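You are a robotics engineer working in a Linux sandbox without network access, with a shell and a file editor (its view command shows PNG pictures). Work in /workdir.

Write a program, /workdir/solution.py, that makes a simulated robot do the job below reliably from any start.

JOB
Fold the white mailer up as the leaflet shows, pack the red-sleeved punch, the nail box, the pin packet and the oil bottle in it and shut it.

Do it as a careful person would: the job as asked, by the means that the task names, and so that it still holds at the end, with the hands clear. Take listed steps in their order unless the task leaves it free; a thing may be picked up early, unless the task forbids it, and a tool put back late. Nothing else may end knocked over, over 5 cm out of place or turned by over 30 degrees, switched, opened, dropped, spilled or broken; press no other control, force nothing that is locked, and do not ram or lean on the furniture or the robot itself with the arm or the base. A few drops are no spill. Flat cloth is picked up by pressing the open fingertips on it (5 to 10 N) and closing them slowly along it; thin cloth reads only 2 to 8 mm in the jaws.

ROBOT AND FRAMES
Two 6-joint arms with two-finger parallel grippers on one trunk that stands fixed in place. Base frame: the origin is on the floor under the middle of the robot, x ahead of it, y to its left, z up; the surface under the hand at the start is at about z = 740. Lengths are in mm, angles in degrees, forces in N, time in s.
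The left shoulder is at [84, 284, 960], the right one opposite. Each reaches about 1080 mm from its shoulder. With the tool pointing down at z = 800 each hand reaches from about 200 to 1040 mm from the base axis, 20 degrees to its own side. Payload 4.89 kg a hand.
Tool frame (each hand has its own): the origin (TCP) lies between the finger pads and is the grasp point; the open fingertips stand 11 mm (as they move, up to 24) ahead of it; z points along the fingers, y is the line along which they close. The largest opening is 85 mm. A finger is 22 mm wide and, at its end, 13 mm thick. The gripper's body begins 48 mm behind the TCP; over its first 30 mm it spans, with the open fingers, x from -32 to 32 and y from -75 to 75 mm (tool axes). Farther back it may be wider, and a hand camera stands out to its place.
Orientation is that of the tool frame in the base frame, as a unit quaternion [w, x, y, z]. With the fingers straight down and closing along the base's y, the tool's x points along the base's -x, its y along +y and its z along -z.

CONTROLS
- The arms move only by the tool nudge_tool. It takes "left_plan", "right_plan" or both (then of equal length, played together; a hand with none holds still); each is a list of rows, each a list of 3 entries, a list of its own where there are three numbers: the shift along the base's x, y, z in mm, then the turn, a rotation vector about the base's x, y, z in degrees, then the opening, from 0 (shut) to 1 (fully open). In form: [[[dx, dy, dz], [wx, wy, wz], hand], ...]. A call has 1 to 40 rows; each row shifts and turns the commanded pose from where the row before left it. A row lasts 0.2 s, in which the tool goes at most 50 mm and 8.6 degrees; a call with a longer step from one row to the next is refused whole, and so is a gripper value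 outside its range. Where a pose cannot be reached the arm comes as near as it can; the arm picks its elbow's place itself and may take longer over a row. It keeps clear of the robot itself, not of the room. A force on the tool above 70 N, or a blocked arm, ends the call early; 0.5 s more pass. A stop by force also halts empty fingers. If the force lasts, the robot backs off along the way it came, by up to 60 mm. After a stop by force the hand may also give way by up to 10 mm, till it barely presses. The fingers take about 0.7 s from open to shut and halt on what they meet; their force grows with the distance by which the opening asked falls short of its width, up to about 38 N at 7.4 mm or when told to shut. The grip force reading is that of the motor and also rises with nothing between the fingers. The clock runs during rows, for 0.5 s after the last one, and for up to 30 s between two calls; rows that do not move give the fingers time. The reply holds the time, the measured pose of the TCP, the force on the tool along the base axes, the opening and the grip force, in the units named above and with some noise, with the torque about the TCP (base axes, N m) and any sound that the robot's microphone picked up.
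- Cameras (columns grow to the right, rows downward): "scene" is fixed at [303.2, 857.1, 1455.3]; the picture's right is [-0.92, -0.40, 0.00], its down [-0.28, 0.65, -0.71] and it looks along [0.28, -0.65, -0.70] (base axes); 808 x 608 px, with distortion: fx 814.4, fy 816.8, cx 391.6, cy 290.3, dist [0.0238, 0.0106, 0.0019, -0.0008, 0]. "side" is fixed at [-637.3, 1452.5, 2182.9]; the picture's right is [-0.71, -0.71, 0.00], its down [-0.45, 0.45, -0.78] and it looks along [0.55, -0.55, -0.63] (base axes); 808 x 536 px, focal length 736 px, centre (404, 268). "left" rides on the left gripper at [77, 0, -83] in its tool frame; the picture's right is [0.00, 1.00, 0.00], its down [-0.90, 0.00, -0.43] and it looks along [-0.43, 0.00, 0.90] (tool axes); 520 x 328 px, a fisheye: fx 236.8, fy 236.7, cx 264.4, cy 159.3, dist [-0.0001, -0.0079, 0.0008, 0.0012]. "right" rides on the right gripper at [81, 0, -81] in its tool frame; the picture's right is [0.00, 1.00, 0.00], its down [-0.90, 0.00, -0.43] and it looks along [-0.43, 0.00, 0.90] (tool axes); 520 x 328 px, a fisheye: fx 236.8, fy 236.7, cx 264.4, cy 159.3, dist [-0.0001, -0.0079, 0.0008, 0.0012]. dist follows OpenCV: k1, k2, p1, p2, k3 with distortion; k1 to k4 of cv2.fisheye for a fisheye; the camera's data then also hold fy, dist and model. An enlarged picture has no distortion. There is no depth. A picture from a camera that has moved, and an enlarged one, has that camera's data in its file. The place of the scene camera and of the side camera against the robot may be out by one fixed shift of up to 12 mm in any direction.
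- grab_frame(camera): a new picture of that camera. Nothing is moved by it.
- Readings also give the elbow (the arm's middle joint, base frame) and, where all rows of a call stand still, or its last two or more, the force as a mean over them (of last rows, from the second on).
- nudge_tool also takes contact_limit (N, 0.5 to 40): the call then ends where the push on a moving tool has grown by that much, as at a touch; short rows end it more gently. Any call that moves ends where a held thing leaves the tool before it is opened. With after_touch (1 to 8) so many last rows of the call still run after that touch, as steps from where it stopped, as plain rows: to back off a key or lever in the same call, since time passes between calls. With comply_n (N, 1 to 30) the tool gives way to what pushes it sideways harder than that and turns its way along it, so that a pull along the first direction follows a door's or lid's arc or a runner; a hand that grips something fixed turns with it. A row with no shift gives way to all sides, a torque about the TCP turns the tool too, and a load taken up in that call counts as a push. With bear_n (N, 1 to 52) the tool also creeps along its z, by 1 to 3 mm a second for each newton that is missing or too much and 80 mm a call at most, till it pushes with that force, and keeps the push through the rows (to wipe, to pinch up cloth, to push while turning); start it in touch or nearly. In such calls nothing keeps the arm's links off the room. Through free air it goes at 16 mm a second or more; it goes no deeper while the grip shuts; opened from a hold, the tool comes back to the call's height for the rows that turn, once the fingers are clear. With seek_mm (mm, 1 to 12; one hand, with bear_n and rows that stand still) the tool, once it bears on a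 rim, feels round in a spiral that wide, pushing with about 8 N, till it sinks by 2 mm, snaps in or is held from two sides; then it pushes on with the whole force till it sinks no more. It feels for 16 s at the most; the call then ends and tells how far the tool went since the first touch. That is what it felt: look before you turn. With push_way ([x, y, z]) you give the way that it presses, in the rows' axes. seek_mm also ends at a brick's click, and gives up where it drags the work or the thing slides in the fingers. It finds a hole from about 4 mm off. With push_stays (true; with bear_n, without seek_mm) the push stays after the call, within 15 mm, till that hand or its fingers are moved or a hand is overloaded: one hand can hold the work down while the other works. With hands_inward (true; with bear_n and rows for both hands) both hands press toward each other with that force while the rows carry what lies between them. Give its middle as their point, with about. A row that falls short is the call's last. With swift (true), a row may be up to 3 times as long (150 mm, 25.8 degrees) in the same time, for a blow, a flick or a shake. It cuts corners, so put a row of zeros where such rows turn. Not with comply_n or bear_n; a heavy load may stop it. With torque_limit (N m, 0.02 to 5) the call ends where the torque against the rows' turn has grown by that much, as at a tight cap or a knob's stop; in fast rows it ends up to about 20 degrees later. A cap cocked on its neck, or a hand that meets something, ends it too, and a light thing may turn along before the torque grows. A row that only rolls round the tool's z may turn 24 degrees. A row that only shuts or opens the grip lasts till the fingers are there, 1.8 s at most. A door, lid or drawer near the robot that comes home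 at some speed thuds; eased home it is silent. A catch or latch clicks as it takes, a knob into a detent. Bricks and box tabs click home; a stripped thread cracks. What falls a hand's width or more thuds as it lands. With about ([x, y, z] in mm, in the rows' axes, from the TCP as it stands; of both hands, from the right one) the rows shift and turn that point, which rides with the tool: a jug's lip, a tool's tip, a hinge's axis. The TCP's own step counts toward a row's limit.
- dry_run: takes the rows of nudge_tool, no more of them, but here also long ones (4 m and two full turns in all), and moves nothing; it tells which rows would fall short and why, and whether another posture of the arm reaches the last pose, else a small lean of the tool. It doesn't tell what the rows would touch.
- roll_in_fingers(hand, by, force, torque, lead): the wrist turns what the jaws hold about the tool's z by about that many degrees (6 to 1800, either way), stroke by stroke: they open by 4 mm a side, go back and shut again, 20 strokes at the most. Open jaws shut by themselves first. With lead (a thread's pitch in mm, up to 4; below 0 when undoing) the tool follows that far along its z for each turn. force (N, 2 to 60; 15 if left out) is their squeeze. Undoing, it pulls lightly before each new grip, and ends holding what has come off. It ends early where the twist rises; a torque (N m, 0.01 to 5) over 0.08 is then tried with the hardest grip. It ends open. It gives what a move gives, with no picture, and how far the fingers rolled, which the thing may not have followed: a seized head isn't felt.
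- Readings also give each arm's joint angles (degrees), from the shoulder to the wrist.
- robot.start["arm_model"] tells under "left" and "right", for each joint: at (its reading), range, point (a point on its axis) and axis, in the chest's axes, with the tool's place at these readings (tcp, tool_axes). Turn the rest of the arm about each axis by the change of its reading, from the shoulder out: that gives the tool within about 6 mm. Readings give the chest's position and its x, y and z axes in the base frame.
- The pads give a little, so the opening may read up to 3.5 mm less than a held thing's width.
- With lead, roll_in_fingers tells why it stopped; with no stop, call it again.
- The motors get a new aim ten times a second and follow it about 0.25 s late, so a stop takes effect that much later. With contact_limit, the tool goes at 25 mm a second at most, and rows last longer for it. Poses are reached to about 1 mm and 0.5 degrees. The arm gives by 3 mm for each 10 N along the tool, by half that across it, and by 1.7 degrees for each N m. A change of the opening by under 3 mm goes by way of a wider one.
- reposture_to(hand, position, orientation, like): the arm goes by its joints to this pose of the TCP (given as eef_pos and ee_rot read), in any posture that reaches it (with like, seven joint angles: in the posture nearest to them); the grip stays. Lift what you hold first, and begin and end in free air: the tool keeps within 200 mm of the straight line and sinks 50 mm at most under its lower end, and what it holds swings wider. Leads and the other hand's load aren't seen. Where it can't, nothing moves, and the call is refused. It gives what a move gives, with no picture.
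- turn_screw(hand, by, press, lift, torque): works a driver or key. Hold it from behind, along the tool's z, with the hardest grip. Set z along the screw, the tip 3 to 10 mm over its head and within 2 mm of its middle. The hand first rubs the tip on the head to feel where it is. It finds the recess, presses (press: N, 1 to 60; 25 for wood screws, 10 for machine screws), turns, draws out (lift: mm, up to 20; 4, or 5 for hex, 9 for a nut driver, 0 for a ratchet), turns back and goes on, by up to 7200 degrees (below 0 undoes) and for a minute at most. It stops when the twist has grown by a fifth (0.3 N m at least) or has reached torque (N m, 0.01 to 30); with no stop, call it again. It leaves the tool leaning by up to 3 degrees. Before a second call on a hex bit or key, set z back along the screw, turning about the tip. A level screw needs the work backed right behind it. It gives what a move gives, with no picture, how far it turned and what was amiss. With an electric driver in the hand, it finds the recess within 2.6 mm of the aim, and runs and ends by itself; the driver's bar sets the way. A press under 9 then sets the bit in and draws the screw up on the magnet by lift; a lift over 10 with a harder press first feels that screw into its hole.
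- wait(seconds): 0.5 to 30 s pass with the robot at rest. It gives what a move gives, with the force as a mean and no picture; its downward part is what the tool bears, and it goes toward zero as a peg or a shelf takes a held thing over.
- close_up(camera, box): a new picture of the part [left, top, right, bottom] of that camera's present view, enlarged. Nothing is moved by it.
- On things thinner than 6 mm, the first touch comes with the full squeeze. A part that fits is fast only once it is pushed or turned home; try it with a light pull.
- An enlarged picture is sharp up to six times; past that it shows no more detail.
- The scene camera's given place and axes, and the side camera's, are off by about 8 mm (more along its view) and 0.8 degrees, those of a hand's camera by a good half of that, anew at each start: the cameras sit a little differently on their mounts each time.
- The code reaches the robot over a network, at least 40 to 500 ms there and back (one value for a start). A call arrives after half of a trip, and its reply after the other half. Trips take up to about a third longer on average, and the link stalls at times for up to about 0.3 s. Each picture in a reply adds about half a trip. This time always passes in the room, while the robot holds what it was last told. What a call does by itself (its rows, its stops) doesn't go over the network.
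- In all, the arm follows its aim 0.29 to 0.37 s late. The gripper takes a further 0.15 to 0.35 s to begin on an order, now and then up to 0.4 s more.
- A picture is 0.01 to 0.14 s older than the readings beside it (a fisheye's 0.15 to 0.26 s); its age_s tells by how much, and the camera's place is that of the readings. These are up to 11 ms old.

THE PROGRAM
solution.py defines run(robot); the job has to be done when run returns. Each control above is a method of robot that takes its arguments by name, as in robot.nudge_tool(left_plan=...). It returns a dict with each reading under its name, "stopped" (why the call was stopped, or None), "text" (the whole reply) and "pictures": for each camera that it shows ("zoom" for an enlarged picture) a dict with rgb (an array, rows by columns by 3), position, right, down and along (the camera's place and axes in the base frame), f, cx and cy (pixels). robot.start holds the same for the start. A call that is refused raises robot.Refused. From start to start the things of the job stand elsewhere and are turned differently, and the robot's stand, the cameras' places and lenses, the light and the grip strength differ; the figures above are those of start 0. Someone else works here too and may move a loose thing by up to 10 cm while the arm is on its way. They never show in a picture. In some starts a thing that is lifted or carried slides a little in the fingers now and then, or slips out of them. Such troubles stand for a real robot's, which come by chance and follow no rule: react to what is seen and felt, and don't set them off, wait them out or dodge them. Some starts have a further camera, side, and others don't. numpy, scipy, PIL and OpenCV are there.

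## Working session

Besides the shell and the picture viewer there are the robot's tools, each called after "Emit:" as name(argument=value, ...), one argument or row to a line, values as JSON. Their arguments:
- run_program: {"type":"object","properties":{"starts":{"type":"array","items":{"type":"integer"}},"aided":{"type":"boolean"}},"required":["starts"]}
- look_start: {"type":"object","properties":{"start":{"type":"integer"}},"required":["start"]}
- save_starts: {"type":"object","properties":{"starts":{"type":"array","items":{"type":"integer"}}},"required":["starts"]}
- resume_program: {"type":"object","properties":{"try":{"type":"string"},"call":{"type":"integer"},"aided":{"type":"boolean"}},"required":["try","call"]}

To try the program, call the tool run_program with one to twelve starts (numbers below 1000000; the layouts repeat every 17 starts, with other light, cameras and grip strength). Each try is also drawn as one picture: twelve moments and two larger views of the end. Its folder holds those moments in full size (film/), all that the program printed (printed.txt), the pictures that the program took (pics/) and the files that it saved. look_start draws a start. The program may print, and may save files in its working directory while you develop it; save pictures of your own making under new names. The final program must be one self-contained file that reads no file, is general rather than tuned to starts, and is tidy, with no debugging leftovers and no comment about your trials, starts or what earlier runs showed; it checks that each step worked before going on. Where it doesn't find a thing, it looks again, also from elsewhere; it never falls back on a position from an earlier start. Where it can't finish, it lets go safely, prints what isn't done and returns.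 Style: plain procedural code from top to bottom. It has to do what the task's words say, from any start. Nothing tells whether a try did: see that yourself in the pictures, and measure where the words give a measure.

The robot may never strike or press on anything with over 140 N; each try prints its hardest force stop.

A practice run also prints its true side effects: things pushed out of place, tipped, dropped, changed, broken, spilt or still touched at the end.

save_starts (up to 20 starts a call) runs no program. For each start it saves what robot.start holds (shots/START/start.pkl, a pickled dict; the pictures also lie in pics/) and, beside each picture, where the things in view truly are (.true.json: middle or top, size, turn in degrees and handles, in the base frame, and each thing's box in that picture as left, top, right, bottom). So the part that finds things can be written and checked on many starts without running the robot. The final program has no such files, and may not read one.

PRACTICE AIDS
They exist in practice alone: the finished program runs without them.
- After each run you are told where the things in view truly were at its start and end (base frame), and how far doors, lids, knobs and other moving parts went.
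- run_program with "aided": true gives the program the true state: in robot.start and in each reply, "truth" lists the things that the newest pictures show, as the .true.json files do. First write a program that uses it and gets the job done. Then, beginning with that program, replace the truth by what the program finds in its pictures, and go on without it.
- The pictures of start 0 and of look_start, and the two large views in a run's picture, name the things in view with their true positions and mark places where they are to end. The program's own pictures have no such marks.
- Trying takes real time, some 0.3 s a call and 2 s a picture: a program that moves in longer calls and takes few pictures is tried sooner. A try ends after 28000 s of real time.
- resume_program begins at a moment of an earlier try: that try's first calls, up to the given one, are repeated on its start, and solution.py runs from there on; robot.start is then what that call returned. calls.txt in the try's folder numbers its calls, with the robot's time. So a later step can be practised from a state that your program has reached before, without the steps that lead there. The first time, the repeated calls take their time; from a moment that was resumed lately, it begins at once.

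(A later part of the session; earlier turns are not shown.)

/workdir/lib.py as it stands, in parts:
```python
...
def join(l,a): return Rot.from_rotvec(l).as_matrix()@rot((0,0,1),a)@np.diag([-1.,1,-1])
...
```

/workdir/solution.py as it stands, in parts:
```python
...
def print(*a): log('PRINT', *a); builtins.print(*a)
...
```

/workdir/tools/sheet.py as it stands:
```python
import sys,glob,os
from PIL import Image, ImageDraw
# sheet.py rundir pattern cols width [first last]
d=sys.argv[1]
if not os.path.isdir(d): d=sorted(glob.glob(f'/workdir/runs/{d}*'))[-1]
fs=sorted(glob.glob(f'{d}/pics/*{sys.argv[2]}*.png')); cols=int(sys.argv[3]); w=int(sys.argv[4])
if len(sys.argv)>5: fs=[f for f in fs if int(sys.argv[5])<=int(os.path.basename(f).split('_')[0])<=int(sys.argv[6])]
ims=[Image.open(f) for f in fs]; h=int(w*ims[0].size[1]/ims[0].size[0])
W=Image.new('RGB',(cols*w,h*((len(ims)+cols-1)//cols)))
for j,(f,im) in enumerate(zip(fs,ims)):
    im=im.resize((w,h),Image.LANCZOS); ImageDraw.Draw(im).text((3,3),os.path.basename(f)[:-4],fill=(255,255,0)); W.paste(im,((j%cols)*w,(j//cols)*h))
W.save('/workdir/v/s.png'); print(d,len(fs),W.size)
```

```bash
cd /workdir; cat > tr <<'EOF'
#!/bin/bash
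awk -v a=$2 -v b=$3 '$1>=a && $1<=b' /workdir/runs/$1*/trace.txt | grep -v "go_to" | sed -E 's/<(work_through|run|take_to):[0-9]+//g; s/-0,/0,/g; s/\|[lr] [-0-9]+,[-0-9]+,(29|30)[0-9] w[0-9.]+ F[-0-9,]+ //' | cut -c1-${4:-200}
EOF
chmod +x tr; ./tr 051 45 50; ./tr 051 207 233; ls -la --time-style=full-iso runs/051_start12/solution.py solution.py runs/051_start12/log.txt | cut -c30-; grep -A12 " ear " runs/036_start13/log.txt runs/037_start13/log.txt | cut -c1-200 | head -30;  python3 tools/sheet.py 051 zoom 2 500 255 300
```

```text
45 park:286<move_blank:1348<bring_blank:1374 |L 593,-364,311 w85.0 F1,0,1 M0,0,1 y145 t0 
46 pinch_slots:716<move_blank:1350<bring_blank:1374 |l 592,-364,311 w85.0 F-1,0,1 |R 114,0,29 w48.0 F0,0,1 M0,0,1 y145 t0 
47 press_at:267<pinch_slots:717<move_blank:1350 |l 592,-364,311 w85.0 F0,0,-0 |R 114,2,15 w48.0 F0,0,-0 M0,0,1 y145 t0 
48 bear:262<press_at:269<pinch_slots:717 |l 592,-364,311 w85.0 F1,1,0 |R 112,3,10 w48.2 F0,2,7 M0,0,1 y145 t0 
49 bear:262<pinch_slots:719<move_blank:1350 |l 592,-364,311 w85.0 F0,0,0 |R 114,2,11 w25.4 F-1,1,2 M3,-2,1 y145 t0 
50 bear:262<pinch_slots:719<move_blank:1350 |l 592,-364,311 w85.0 F-1,0,-0 |R 114,2,10 w27.1 F0,-2,5 M3,-2,1 y145 t0 
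207 hold_back_ear:886<roll_side:903 |R 114,15,91 w36.2 F0,-1,1 M0,0,1 y-90 t0 fr80 ba74 rfe87 rbe80 ro38
208 feel_along:256<hold_back_ear:887<roll_side:903 |R 113,30,31 w36.2 F0,0,-0 M0,0,1 y-90 t0 fr80 ba74 rfe87 rbe80 ro38
209 hold_back_ear:888<roll_side:903 |R 104,31,28 w2.7 F0,-1,-0 M0,1,2 y-90 t0 fr80 ba74 rfe87 rbe90 ro38
210 hold_back_ear:890<roll_side:903 |R 105,26,21 w2.7 F1,1,4 M-1,3,2 y-91 t0 fr80 ba84 rfe87 rbe89 ro38
211 bear:262<hold_back_ear:891<roll_side:903 |R 106,27,21 w2.7 F0,-1,14 M-1,3,2 y-91 t0 fr80 ba86 rfe87 rbe89 ro38
212 roll_side:905 |L -97,0,66 w38.4 F-1,2,3 |r 104,26,21 w2.7 F2,-4,13 M0,3,1 y-90 t0 lfe95 lbe90 lo90 lt70 li16 rfe87 rbe90 ro38
213 roll_side:909 |L -97,0,15 w30.5 F2,0,1 |r 105,26,20 w2.7 F0,-4,12 M0,3,2 y-90 t0 lfe89 lbe89 lo89 lt75 li83 rfe87 rbe90 ro38
214 roll_side:911 |L -106,-1,23 w9.2 F-1,0,-1 |r 106,26,17 w2.7 F1,-1,12 M-1,4,2 y-90 t0 lfe90 lbe90 lo90 lt70 li110 rfe87 rbe90 ro38
215 roll_side:913 |L -103,-2,69 w0.0 F1,1,1 |r 105,28,16 w2.7 F-1,-5,14 M-1,5,2 y-91 t0 lfe86 lbe88 lo50 lt45 li71 rfe87 rbe89 ro38
216 bear:262<roll_side:916 |L -101,-1,67 w0.0 F1,-4,10 |r 105,28,16 w2.7 F-2,-3,16 M-1,5,1 y-91 t0 lfe88 lbe88 lo51 lt45 li73 rfe87 rbe89 ro38
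217 bear:262<roll_side:916 |L -102,-2,65 w0.0 F2,-6,18 |r 105,28,16 w2.7 F-1,-4,15 M-1,5,1 y-91 t0 lfe90 lbe88 lo52 lt43 li76 rfe87 rbe89 ro38
218 let_go:282<roll_side:917 |L -103,-2,116 w0.0 F0,0,-0 |r 105,28,16 w2.7 F0,-4,16 M-1,5,2 y-91 t0 lfe86 lt41 li63 rfe87 rbe89 ro38
219 let_go:282<roll_side:919 |l -102,-2,116 w0.0 F0,0,1 |R 105,26,120 w33.8 F0,0,-1 M6,5,1 y-91 t0 lfe86 lbe80 lo50 lt41 li62 rfe86 rbe80
227 hold_back_ear:886<roll_side:903 |R 113,12,89 w36.1 F0,0,-0 M0,0,1 y-91 t0 fr84 ba82 rfe86 rbe80 ro29
228 feel_along:256<hold_back_ear:887<roll_side:903 |R 114,26,30 w36.1 F0,-1,-0 M0,0,1 y-91 t0 fr84 ba82 rfe86 rbe80 ro29
229 hold_back_ear:888<roll_side:903 |R 106,30,27 w2.9 F0,0,-0 M0,1,2 y-91 t0 fr84 ba82 rfe86 rbe90 ro29
230 hold_back_ear:890<roll_side:903 |R 104,26,21 w2.9 F0,2,3 M-1,0,1 y-91 t0 fr84 ba92 rfe86 rbe90 ro29
231 bear:262<hold_back_ear:891<roll_side:903 |R 104,26,21 w2.9 F2,-3,16 M-1,0,1 y-91 t0 fr84 ba92 rfe86 rbe90 ro29
232 roll_side:905 |L -99,2,72 w38.3 F-17,0,14 |r 105,25,21 w3.1 F6,0,13 M0,2,3 y-92 t1 lfe86 lbe88 lo50 lt43 li65 rfe86 rbe90 ro29
233 roll_side:909 |L -89,8,63 w54.6 F-1,-1,3 |r 110,27,20 w3.1 F0,-2,6 M4,5,2 y-93 t0 lfe90 lbe88 lo52 lt56 li62 rfe86 rbe90 ro29
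2 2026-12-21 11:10:36.340344469 +0000 runs/051_start12/log.txt
8 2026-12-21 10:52:51.207150089 +0000 runs/051_start12/solution.py
8 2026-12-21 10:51:16.100275501 +0000 solution.py
/workdir/runs/051_start12 4 (1000, 752)grep: runs/036_start13/log.txt: No such file or directory
```

View /workdir/v/s.png

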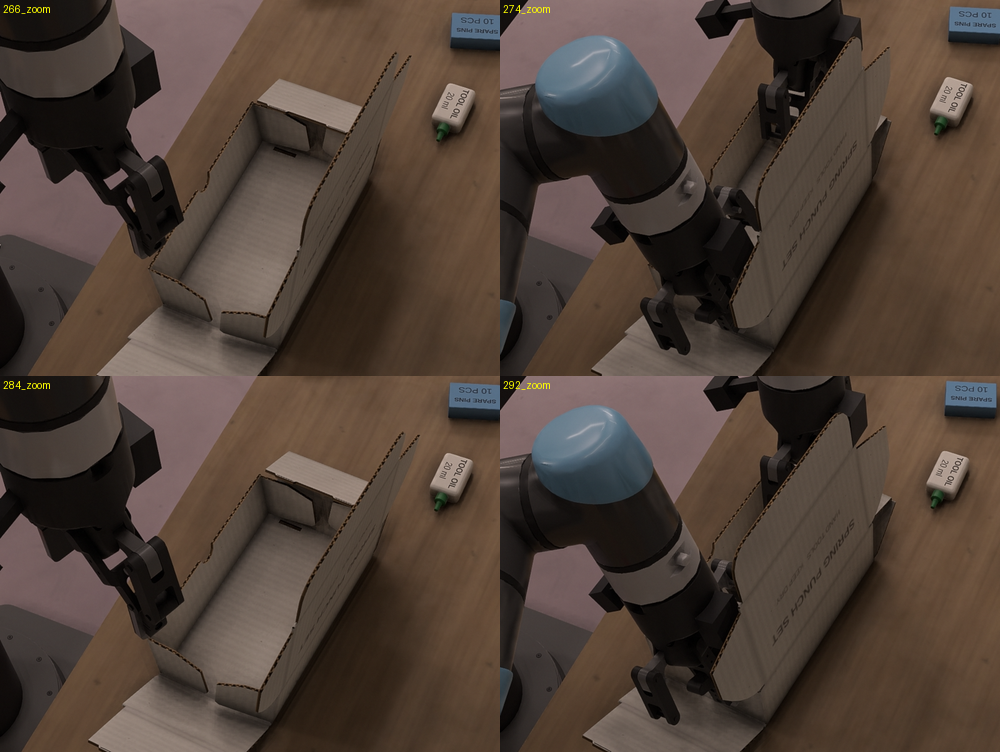

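```bash
cd /workdir; for r in 050 051; do d=$(ls -d runs/$r*); stat -c '%y %n' $d/solution.py $d/log.txt $d/film.png | cut -c12-19,36-; ls $d/pics/*.png | wc -l; done; python3 - <<'EOF'
import glob,os
for r in ('050','051'):
    fs=sorted(glob.glob(f'/workdir/runs/{r}*/pics/*.png')); t0=os.path.getmtime(fs[0])
    print(' '.join(f"{os.path.basename(f)[:5]}:{os.path.getmtime(f)-t0:.0f}" for f in fs[::2]))
EOF
head -30 runs/051_start12/calls.txt | cut -c1-120; nproc; uptime
```

```text
10:31:26 runs/050_start3/solution.py
10:47:51 runs/050_start3/log.txt
00:00:00 runs/050_start3/film.png
71
10:52:51 runs/051_start12/solution.py
11:10:36 runs/051_start12/log.txt
00:00:00 runs/051_start12/film.png
94
000_l:0 000_s:0 002_l:0 006_l:0 010_l:0 014_l:0 017_l:0 021_l:0 025_l:0 050_l:0 053_l:0 056_s:0 071_l:0 075_l:0 077_z:0 081_r:0 084_r:0 088_r:0 111_r:0 114_r:0 132_l:0 136_l:0 138_z:0 152_r:0 155_r:0 170_l:0 173_l:0 175_z:0 191_r:0 194_r:0 209_l:0 213_l:0 215_z:0 230_r:0 233_r:0 235_z:0
000_l:0 000_s:0 002_l:0 006_l:0 010_l:0 013_l:0 017_l:0 020_l:0 024_l:0 048_l:0 051_l:0 053_s:0 063_z:0 070_r:0 073_r:0 089_l:0 092_l:0 094_z:0 098_r:0 101_r:0 105_r:0 127_r:0 130_r:0 147_l:0 150_l:0 153_z:0 167_r:0 170_r:0 184_l:0 187_l:0 190_z:0 205_r:0 209_r:0 220_l:0 224_l:0 226_z:0 240_r:0 243_r:0 260_l:0 264_l:0 266_z:0 279_l:0 282_l:0 284_z:0 298_l:0 301_l:0 303_z:0
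1 2.8 s nudge_tool
2 2.8 s grab_frame
3 3.0 s grab_frame
4 8.7 s nudge_tool
5 8.8 s grab_frame
6 8.9 s grab_frame
7 14.9 s nudge_tool
8 15.1 s grab_frame
9 15.2 s grab_frame
10 19.2 s nudge_tool
11 19.2 s grab_frame
12 19.3 s grab_frame
13 22.9 s nudge_tool
14 23.0 s grab_frame
15 23.1 s grab_frame
16 26.3 s nudge_tool
17 26.4 s grab_frame
18 26.5 s grab_frame
19 33.5 s nudge_tool
20 33.6 s grab_frame
21 35.0 s nudge_tool
22 36.9 s nudge_tool
23 39.3 s nudge_tool
24 43.0 s nudge_tool
25 44.1 s nudge_tool
26 45.3 s nudge_tool
27 48.4 s nudge_tool
28 53.5 s nudge_tool
29 53.6 s grab_frame
30 55.0 s nudge_tool
2
 11:13:45 up  4:56,  0 users,  load average: 0.00, 0.01, 0.00
```

```bash
cd /workdir; ls; wc -l src/*
```

```text
__pycache__
e
lg
lib.py
mk
mk2
pics
runs
shots
solution.py
src
start0
tools
tr
v
   69 src/a_base.py
  232 src/b_arms.py
  310 src/c_see.py
   82 src/d_look.py
  120 src/dev.py
  239 src/e_fold.py
  117 src/f_pack.py
   96 src/g_shut.py
  231 src/h_plan.py
  100 src/i_run.py
 1596 total
```

```bash
cd /workdir; cat src/a_base.py src/b_arms.py
```

```text
"""Fold the white mailer, pack the four things in it and shut it.

Lengths are in mm and angles in degrees. The mailer's own frame has its origin on the table under
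the middle of its floor, u along the front wall to the right, v toward the lid and z up.
"""
import re
from types import SimpleNamespace

import cv2
import numpy as np
from scipy.spatial.transform import Rotation

HANDS = ('left', 'right')
TABLE = 740.0
CARD = 3.0
FULL = 85.0
UP = np.array([0.0, 0.0, 1.0])
FEET = {'left': np.array([60.0, 420.0, 960.0]), 'right': np.array([60.0, -420.0, 960.0])}

now = SimpleNamespace()


class Trouble(Exception):
    """A step that could not be done."""


# ---------------------------------------------------------------- geometry

def vec(*values):
    return np.array(values, float)


def unit(v):
    v = np.asarray(v, float)
    return v / np.linalg.norm(v, axis=-1, keepdims=True)


def sin(angle):
    return np.sin(np.radians(angle))


def cos(angle):
    return np.cos(np.radians(angle))


def wrap(angle):
    return (angle + 180) % 360 - 180


def heading(v):
    return np.degrees(np.arctan2(v[1], v[0]))


def flat(angle):
    return vec(cos(angle), sin(angle), 0)


def turn(axis, angle):
    return spin(unit(axis) * np.radians(angle))


def spin(rotvec):
    return Rotation.from_rotvec(rotvec).as_matrix()


def grid(*axes):
    return np.stack(np.meshgrid(*axes, indexing='ij'), -1).reshape(-1, len(axes)).astype(float)


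# ---------------------------------------------------------------- tool poses
# A waypoint is (place, axes, opening, least number of rows); None keeps what was before.

def pointing(camera_way, z=(0, 0, -1)):
    """Tool axes with the fingers along z and the camera on the given side."""
    z = unit(z)
    x = unit(camera_way - z * (z @ camera_way))
    return np.stack([x, np.cross(z, x), z], 1)


def leaning(angle, toward, camera_way=None):
    """Tool axes that lean from the upright toward one side."""
    toward = unit(toward)
    return pointing(toward if camera_way is None else camera_way, -toward * sin(angle) - UP * cos(angle))


def rolled(angle):
    """Upright tool axes; at zero the camera is on the robot's side."""
    return pointing(-flat(angle))


UPRIGHT = pointing((0, -1, 0))


def finger_reach(opening):
    """How far the fingertips stand ahead of the TCP."""
    return np.sqrt(57.2 ** 2 - (opening / 2 - 5.7) ** 2) - 32.8


def tip_at(point, axes, opening, rows=1):
    return point - axes[:, 2] * finger_reach(opening), axes, opening, rows


def at(point, axes, opening=0, x=0, y=0, rows=1):
    """The fingertips' point (x, y) at a point of the mailer's frame, mirrored to the side at work."""
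    to_base = now.axes * (now.side, 1, 1)
    point = now.origin + to_base @ (point - x * axes[:, 0] - y * axes[:, 1])
    return tip_at(point, pointing(to_base @ axes[:, 0], to_base @ axes[:, 2]), opening, rows)


def stay(rows, opening=None):
    return None, None, opening, rows


def shifted(hand, by, rows=1):
    return now.aim[hand][0] + by, None, None, rows


def within_reach(hand, place, axes):
    """The place, drawn toward the arm's foot as far as the arm needs."""
    places = place + np.outer(np.arange(0, 200, 10), unit((FEET[hand] - place) * (1, 1, 0)))
    strains = posture(hand, places, axes)[0]
    return places[np.argmax(strains < strains.min() + 1)] if np.linalg.norm(place - FEET[hand]) > 600 else place


def over(hand, waypoint, height):
    """The way to a waypoint that keeps this height over the table until it is above it."""
    start, end = (within_reach(hand, vec(*place[:2], max(place[2], TABLE + height)), axes)
                  for place, axes, *_ in (now.aim[hand], waypoint))
    return [(start, None, None, 1), (end, waypoint[1], waypoint[2], 1), waypoint]


def set_frame(place, yaw):
    now.origin, now.axes = vec(place[0], place[1], TABLE), turn(UP, yaw)


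def work_on(side):
    """Choose the right (1) or left (-1) side. Returns the hand that holds and the hand that folds."""
    now.side = side
    return HANDS[::side]


# ---------------------------------------------------------------- arms

def posture(hand, place, axes):
    """How far past its easy range the arm is at these poses, its last joint's angle, and its wrist's parts."""
    side = 1 if hand == 'left' else -1
    z = axes[..., 2]
    wrist = place - 242 * z
    out = wrist - FEET[hand]
    bearing = np.arctan2(out[..., 1], out[..., 0])
    bearing += side * np.arcsin(134 / np.maximum(np.hypot(out[..., 0], out[..., 1]), 134))
    normal = np.stack([-np.sin(bearing), np.cos(bearing), 0 * bearing], -1)
    link = unit(np.cross(z, normal) + 1e-9)
    span = np.linalg.norm(out - 100 * link + 134 * side * normal, axis=-1)
    roll = np.degrees(np.arctan2((np.cross(link, axes[..., 0]) * z).sum(-1), -(link * axes[..., 0]).sum(-1)))
    strain = np.maximum.reduce([span - 795, 225 - span, 3 * (abs(roll) - 160), 0 * span])
    return strain, roll, np.stack([wrist, wrist - 100 * link, wrist - 100 * link + 134 * side * normal], -2)


def measured(hand):
    w, x, y, z = now.reply[hand + '_ee_rot']
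    return vec(*now.reply[hand + '_eef_pos']), Rotation.from_quat([x, y, z, w]).as_matrix()


def force(hand):
    return vec(*now.reply[hand + '_contact_force'])


def width(hand):
    return now.reply[hand + '_width']


def resync(hand, share=1.0):
    """Bring the kept aim in line with the measured pose, less what the arm gives under its load."""
    (place, axes), push, (aim_place, aim_axes, opening) = measured(hand), force(hand), now.aim[hand]
    if np.linalg.norm(push) > 2.5:
        place = place - 0.15 * push - 0.15 * (push @ axes[:, 2]) * axes[:, 2]
    off = Rotation.from_matrix(axes @ aim_axes.T).as_rotvec()
    now.aim[hand] = aim_place + share * (place - aim_place), spin(share * off) @ aim_axes, opening


def lean_and_roll(axes):
    across = np.cross(-UP, axes[:, 2])
    lean = unit(across + 1e-12) * np.arctan2(np.linalg.norm(across), -axes[2, 2])
    return lean, heading(-spin(-lean) @ axes[:, 0])


def interpolate(hand, way, step, swing):
    """One pose for each row along the waypoints. The tool rolls the way that its last joint allows."""
    (place, axes, opening), poses = now.aim[hand], []
    for waypoint in way:
        goal, goal_axes, goal_opening = (old if new is None else new for old, new in zip((place, axes, opening), waypoint))
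        (lean, roll), (goal_lean, goal_roll) = lean_and_roll(axes), lean_and_roll(goal_axes)
        joint = posture(hand, goal, goal_axes)[1] - posture(hand, place, axes)[1]
        roll_by = joint + wrap(goal_roll - roll - joint)
        count = int(max(waypoint[3], np.ceil(np.linalg.norm(goal - place) / step), np.ceil(abs(roll_by) / swing)))
        while True:
            parts = np.linspace(0, 1, count + 1)
            turns = [spin(lean + (goal_lean - lean) * t) @ rolled(roll + roll_by * t) for t in parts]
            if Rotation.from_matrix([b @ a.T for a, b in zip(turns, turns[1:])]).magnitude().max() <= np.radians(swing):
                break
            count += 1
        poses += [(place + (goal - place) * t, r, opening + (goal_opening - opening) * t) for t, r in zip(parts[1:], turns[1:])]
        place, axes, opening = goal, goal_axes, goal_opening
    return poses


def rows_for(hand, poses):
    return [[(b[0] - a[0]).tolist(), Rotation.from_matrix(b[1] @ a[1].T).as_rotvec(degrees=True).tolist(),
             float(np.clip(b[2] / FULL, 0, 1))] for a, b in zip([now.aim[hand]] + poses, poses)]


def move(ways, step=45, swing=8, **options):
    """Take each hand along its waypoints. Tells whether a touch that was asked for ended the move."""
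    plans = {hand: interpolate(hand, way, step, swing) for hand, way in ways.items()}
    if now.rehearsal is not None:
        for hand, plan in plans.items():
            now.rehearsal[hand] += plan
            now.aim[hand] = plan[-1]
        return False
    while any(plans.values()):
        count = min(40, max(map(len, plans.values())))
        for hand, plan in plans.items():
            plan += [(plan or [now.aim[hand]])[-1]] * (count - len(plan))
        try:
            now.reply = now.robot.nudge_tool(**{hand + '_plan': rows_for(hand, plan[:count])
                                                for hand, plan in plans.items()}, **options)
        except now.robot.Refused as refusal:
            raise Trouble(f'a move was refused: {refusal}')
        text, stopped = now.reply['text'], now.reply['stopped'] or ''
        row = re.search(r'row (\d+)', stopped)
        count = int(np.clip(int(row.group(1)), 1, count)) if row else count
        now.clicks += text.count('click')
        for hand, plan in plans.items():
            now.aim[hand] = plan[count - 1]
            if stopped or 'bear_n' in options or 'out of reach' in text:
                resync(hand)
            elif np.linalg.norm(force(hand)) < 2.5:
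                resync(hand, 0.3)
            plan[:count] = interpolate(hand, [plan[count - 1] + (1,)], step, swing) if stopped else []
        for hand, least in list(now.held.items()):
            if width(hand) < least:
                del now.held[hand]
                raise Trouble(f'the {hand} hand lost its hold')
        if 'out of reach' in text:
            raise Trouble('a pose was out of reach')
        if 'as was asked' in stopped:
            return True
        if stopped and 'held thing' not in stopped:
            raise Trouble(stopped)
    return False


def feel_along(hand, way, limit=12):
    """Go slowly along a way that should be free."""
    if move({hand: way}, contact_limit=limit):
        raise Trouble(f'the {hand} hand met something in its way')


def bear(hand, newtons, way=(stay(6),)):
    """Press down with this force, and go on pressing until the hand is moved again."""
    move({hand: way}, bear_n=newtons, push_stays=True, push_way=[0, 0, -1])


def press_at(hand, waypoint, newtons):
    """Come down gently on what lies at the waypoint and press on it."""
    if move({hand: [waypoint]}, contact_limit=5) and now.aim[hand][0][2] > waypoint[0][2] + 10:
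        raise Trouble(f'the {hand} hand met something too high up')
    bear(hand, newtons)


def check_hold(hand, least, most, what):
    """Make sure that the jaws have shut on a thing this wide, and watch the hold from now on."""
    if now.rehearsal is None:
        if not least <= width(hand) <= most:
            raise Trouble(f'the {hand} hand missed {what}')
        now.held[hand] = least


def let_go(hand, opening, lift=110):
    now.held.pop(hand, None)
    move({hand: [shifted(hand, 3 * UP), stay(3, opening), shifted(hand, lift * UP, 3)]})


def park(hand):
    move({hand: over(hand, (vec(430, 500 if hand == 'left' else -500, 1060), rolled(0), FULL, 1), 320)})


def withdraw():
    """Put down what is held, open a little and draw both hands back the way that their fingers point."""
    for hand in HANDS:
        try:
            if now.held.pop(hand, None) and force(hand)[2] < 3:
                move({hand: [shifted(hand, (TABLE + 5 - now.aim[hand][0][2]) * UP)]}, contact_limit=5)
            back = -50 * now.aim[hand][1][:, 2]
            move({hand: [shifted(hand, 2 * UP), stay(3, min(FULL, width(hand) + 10)), shifted(hand, back, 5),
                         shifted(hand, back + 60 * UP, 3)]})
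        except Trouble as trouble:
            print(trouble)
```

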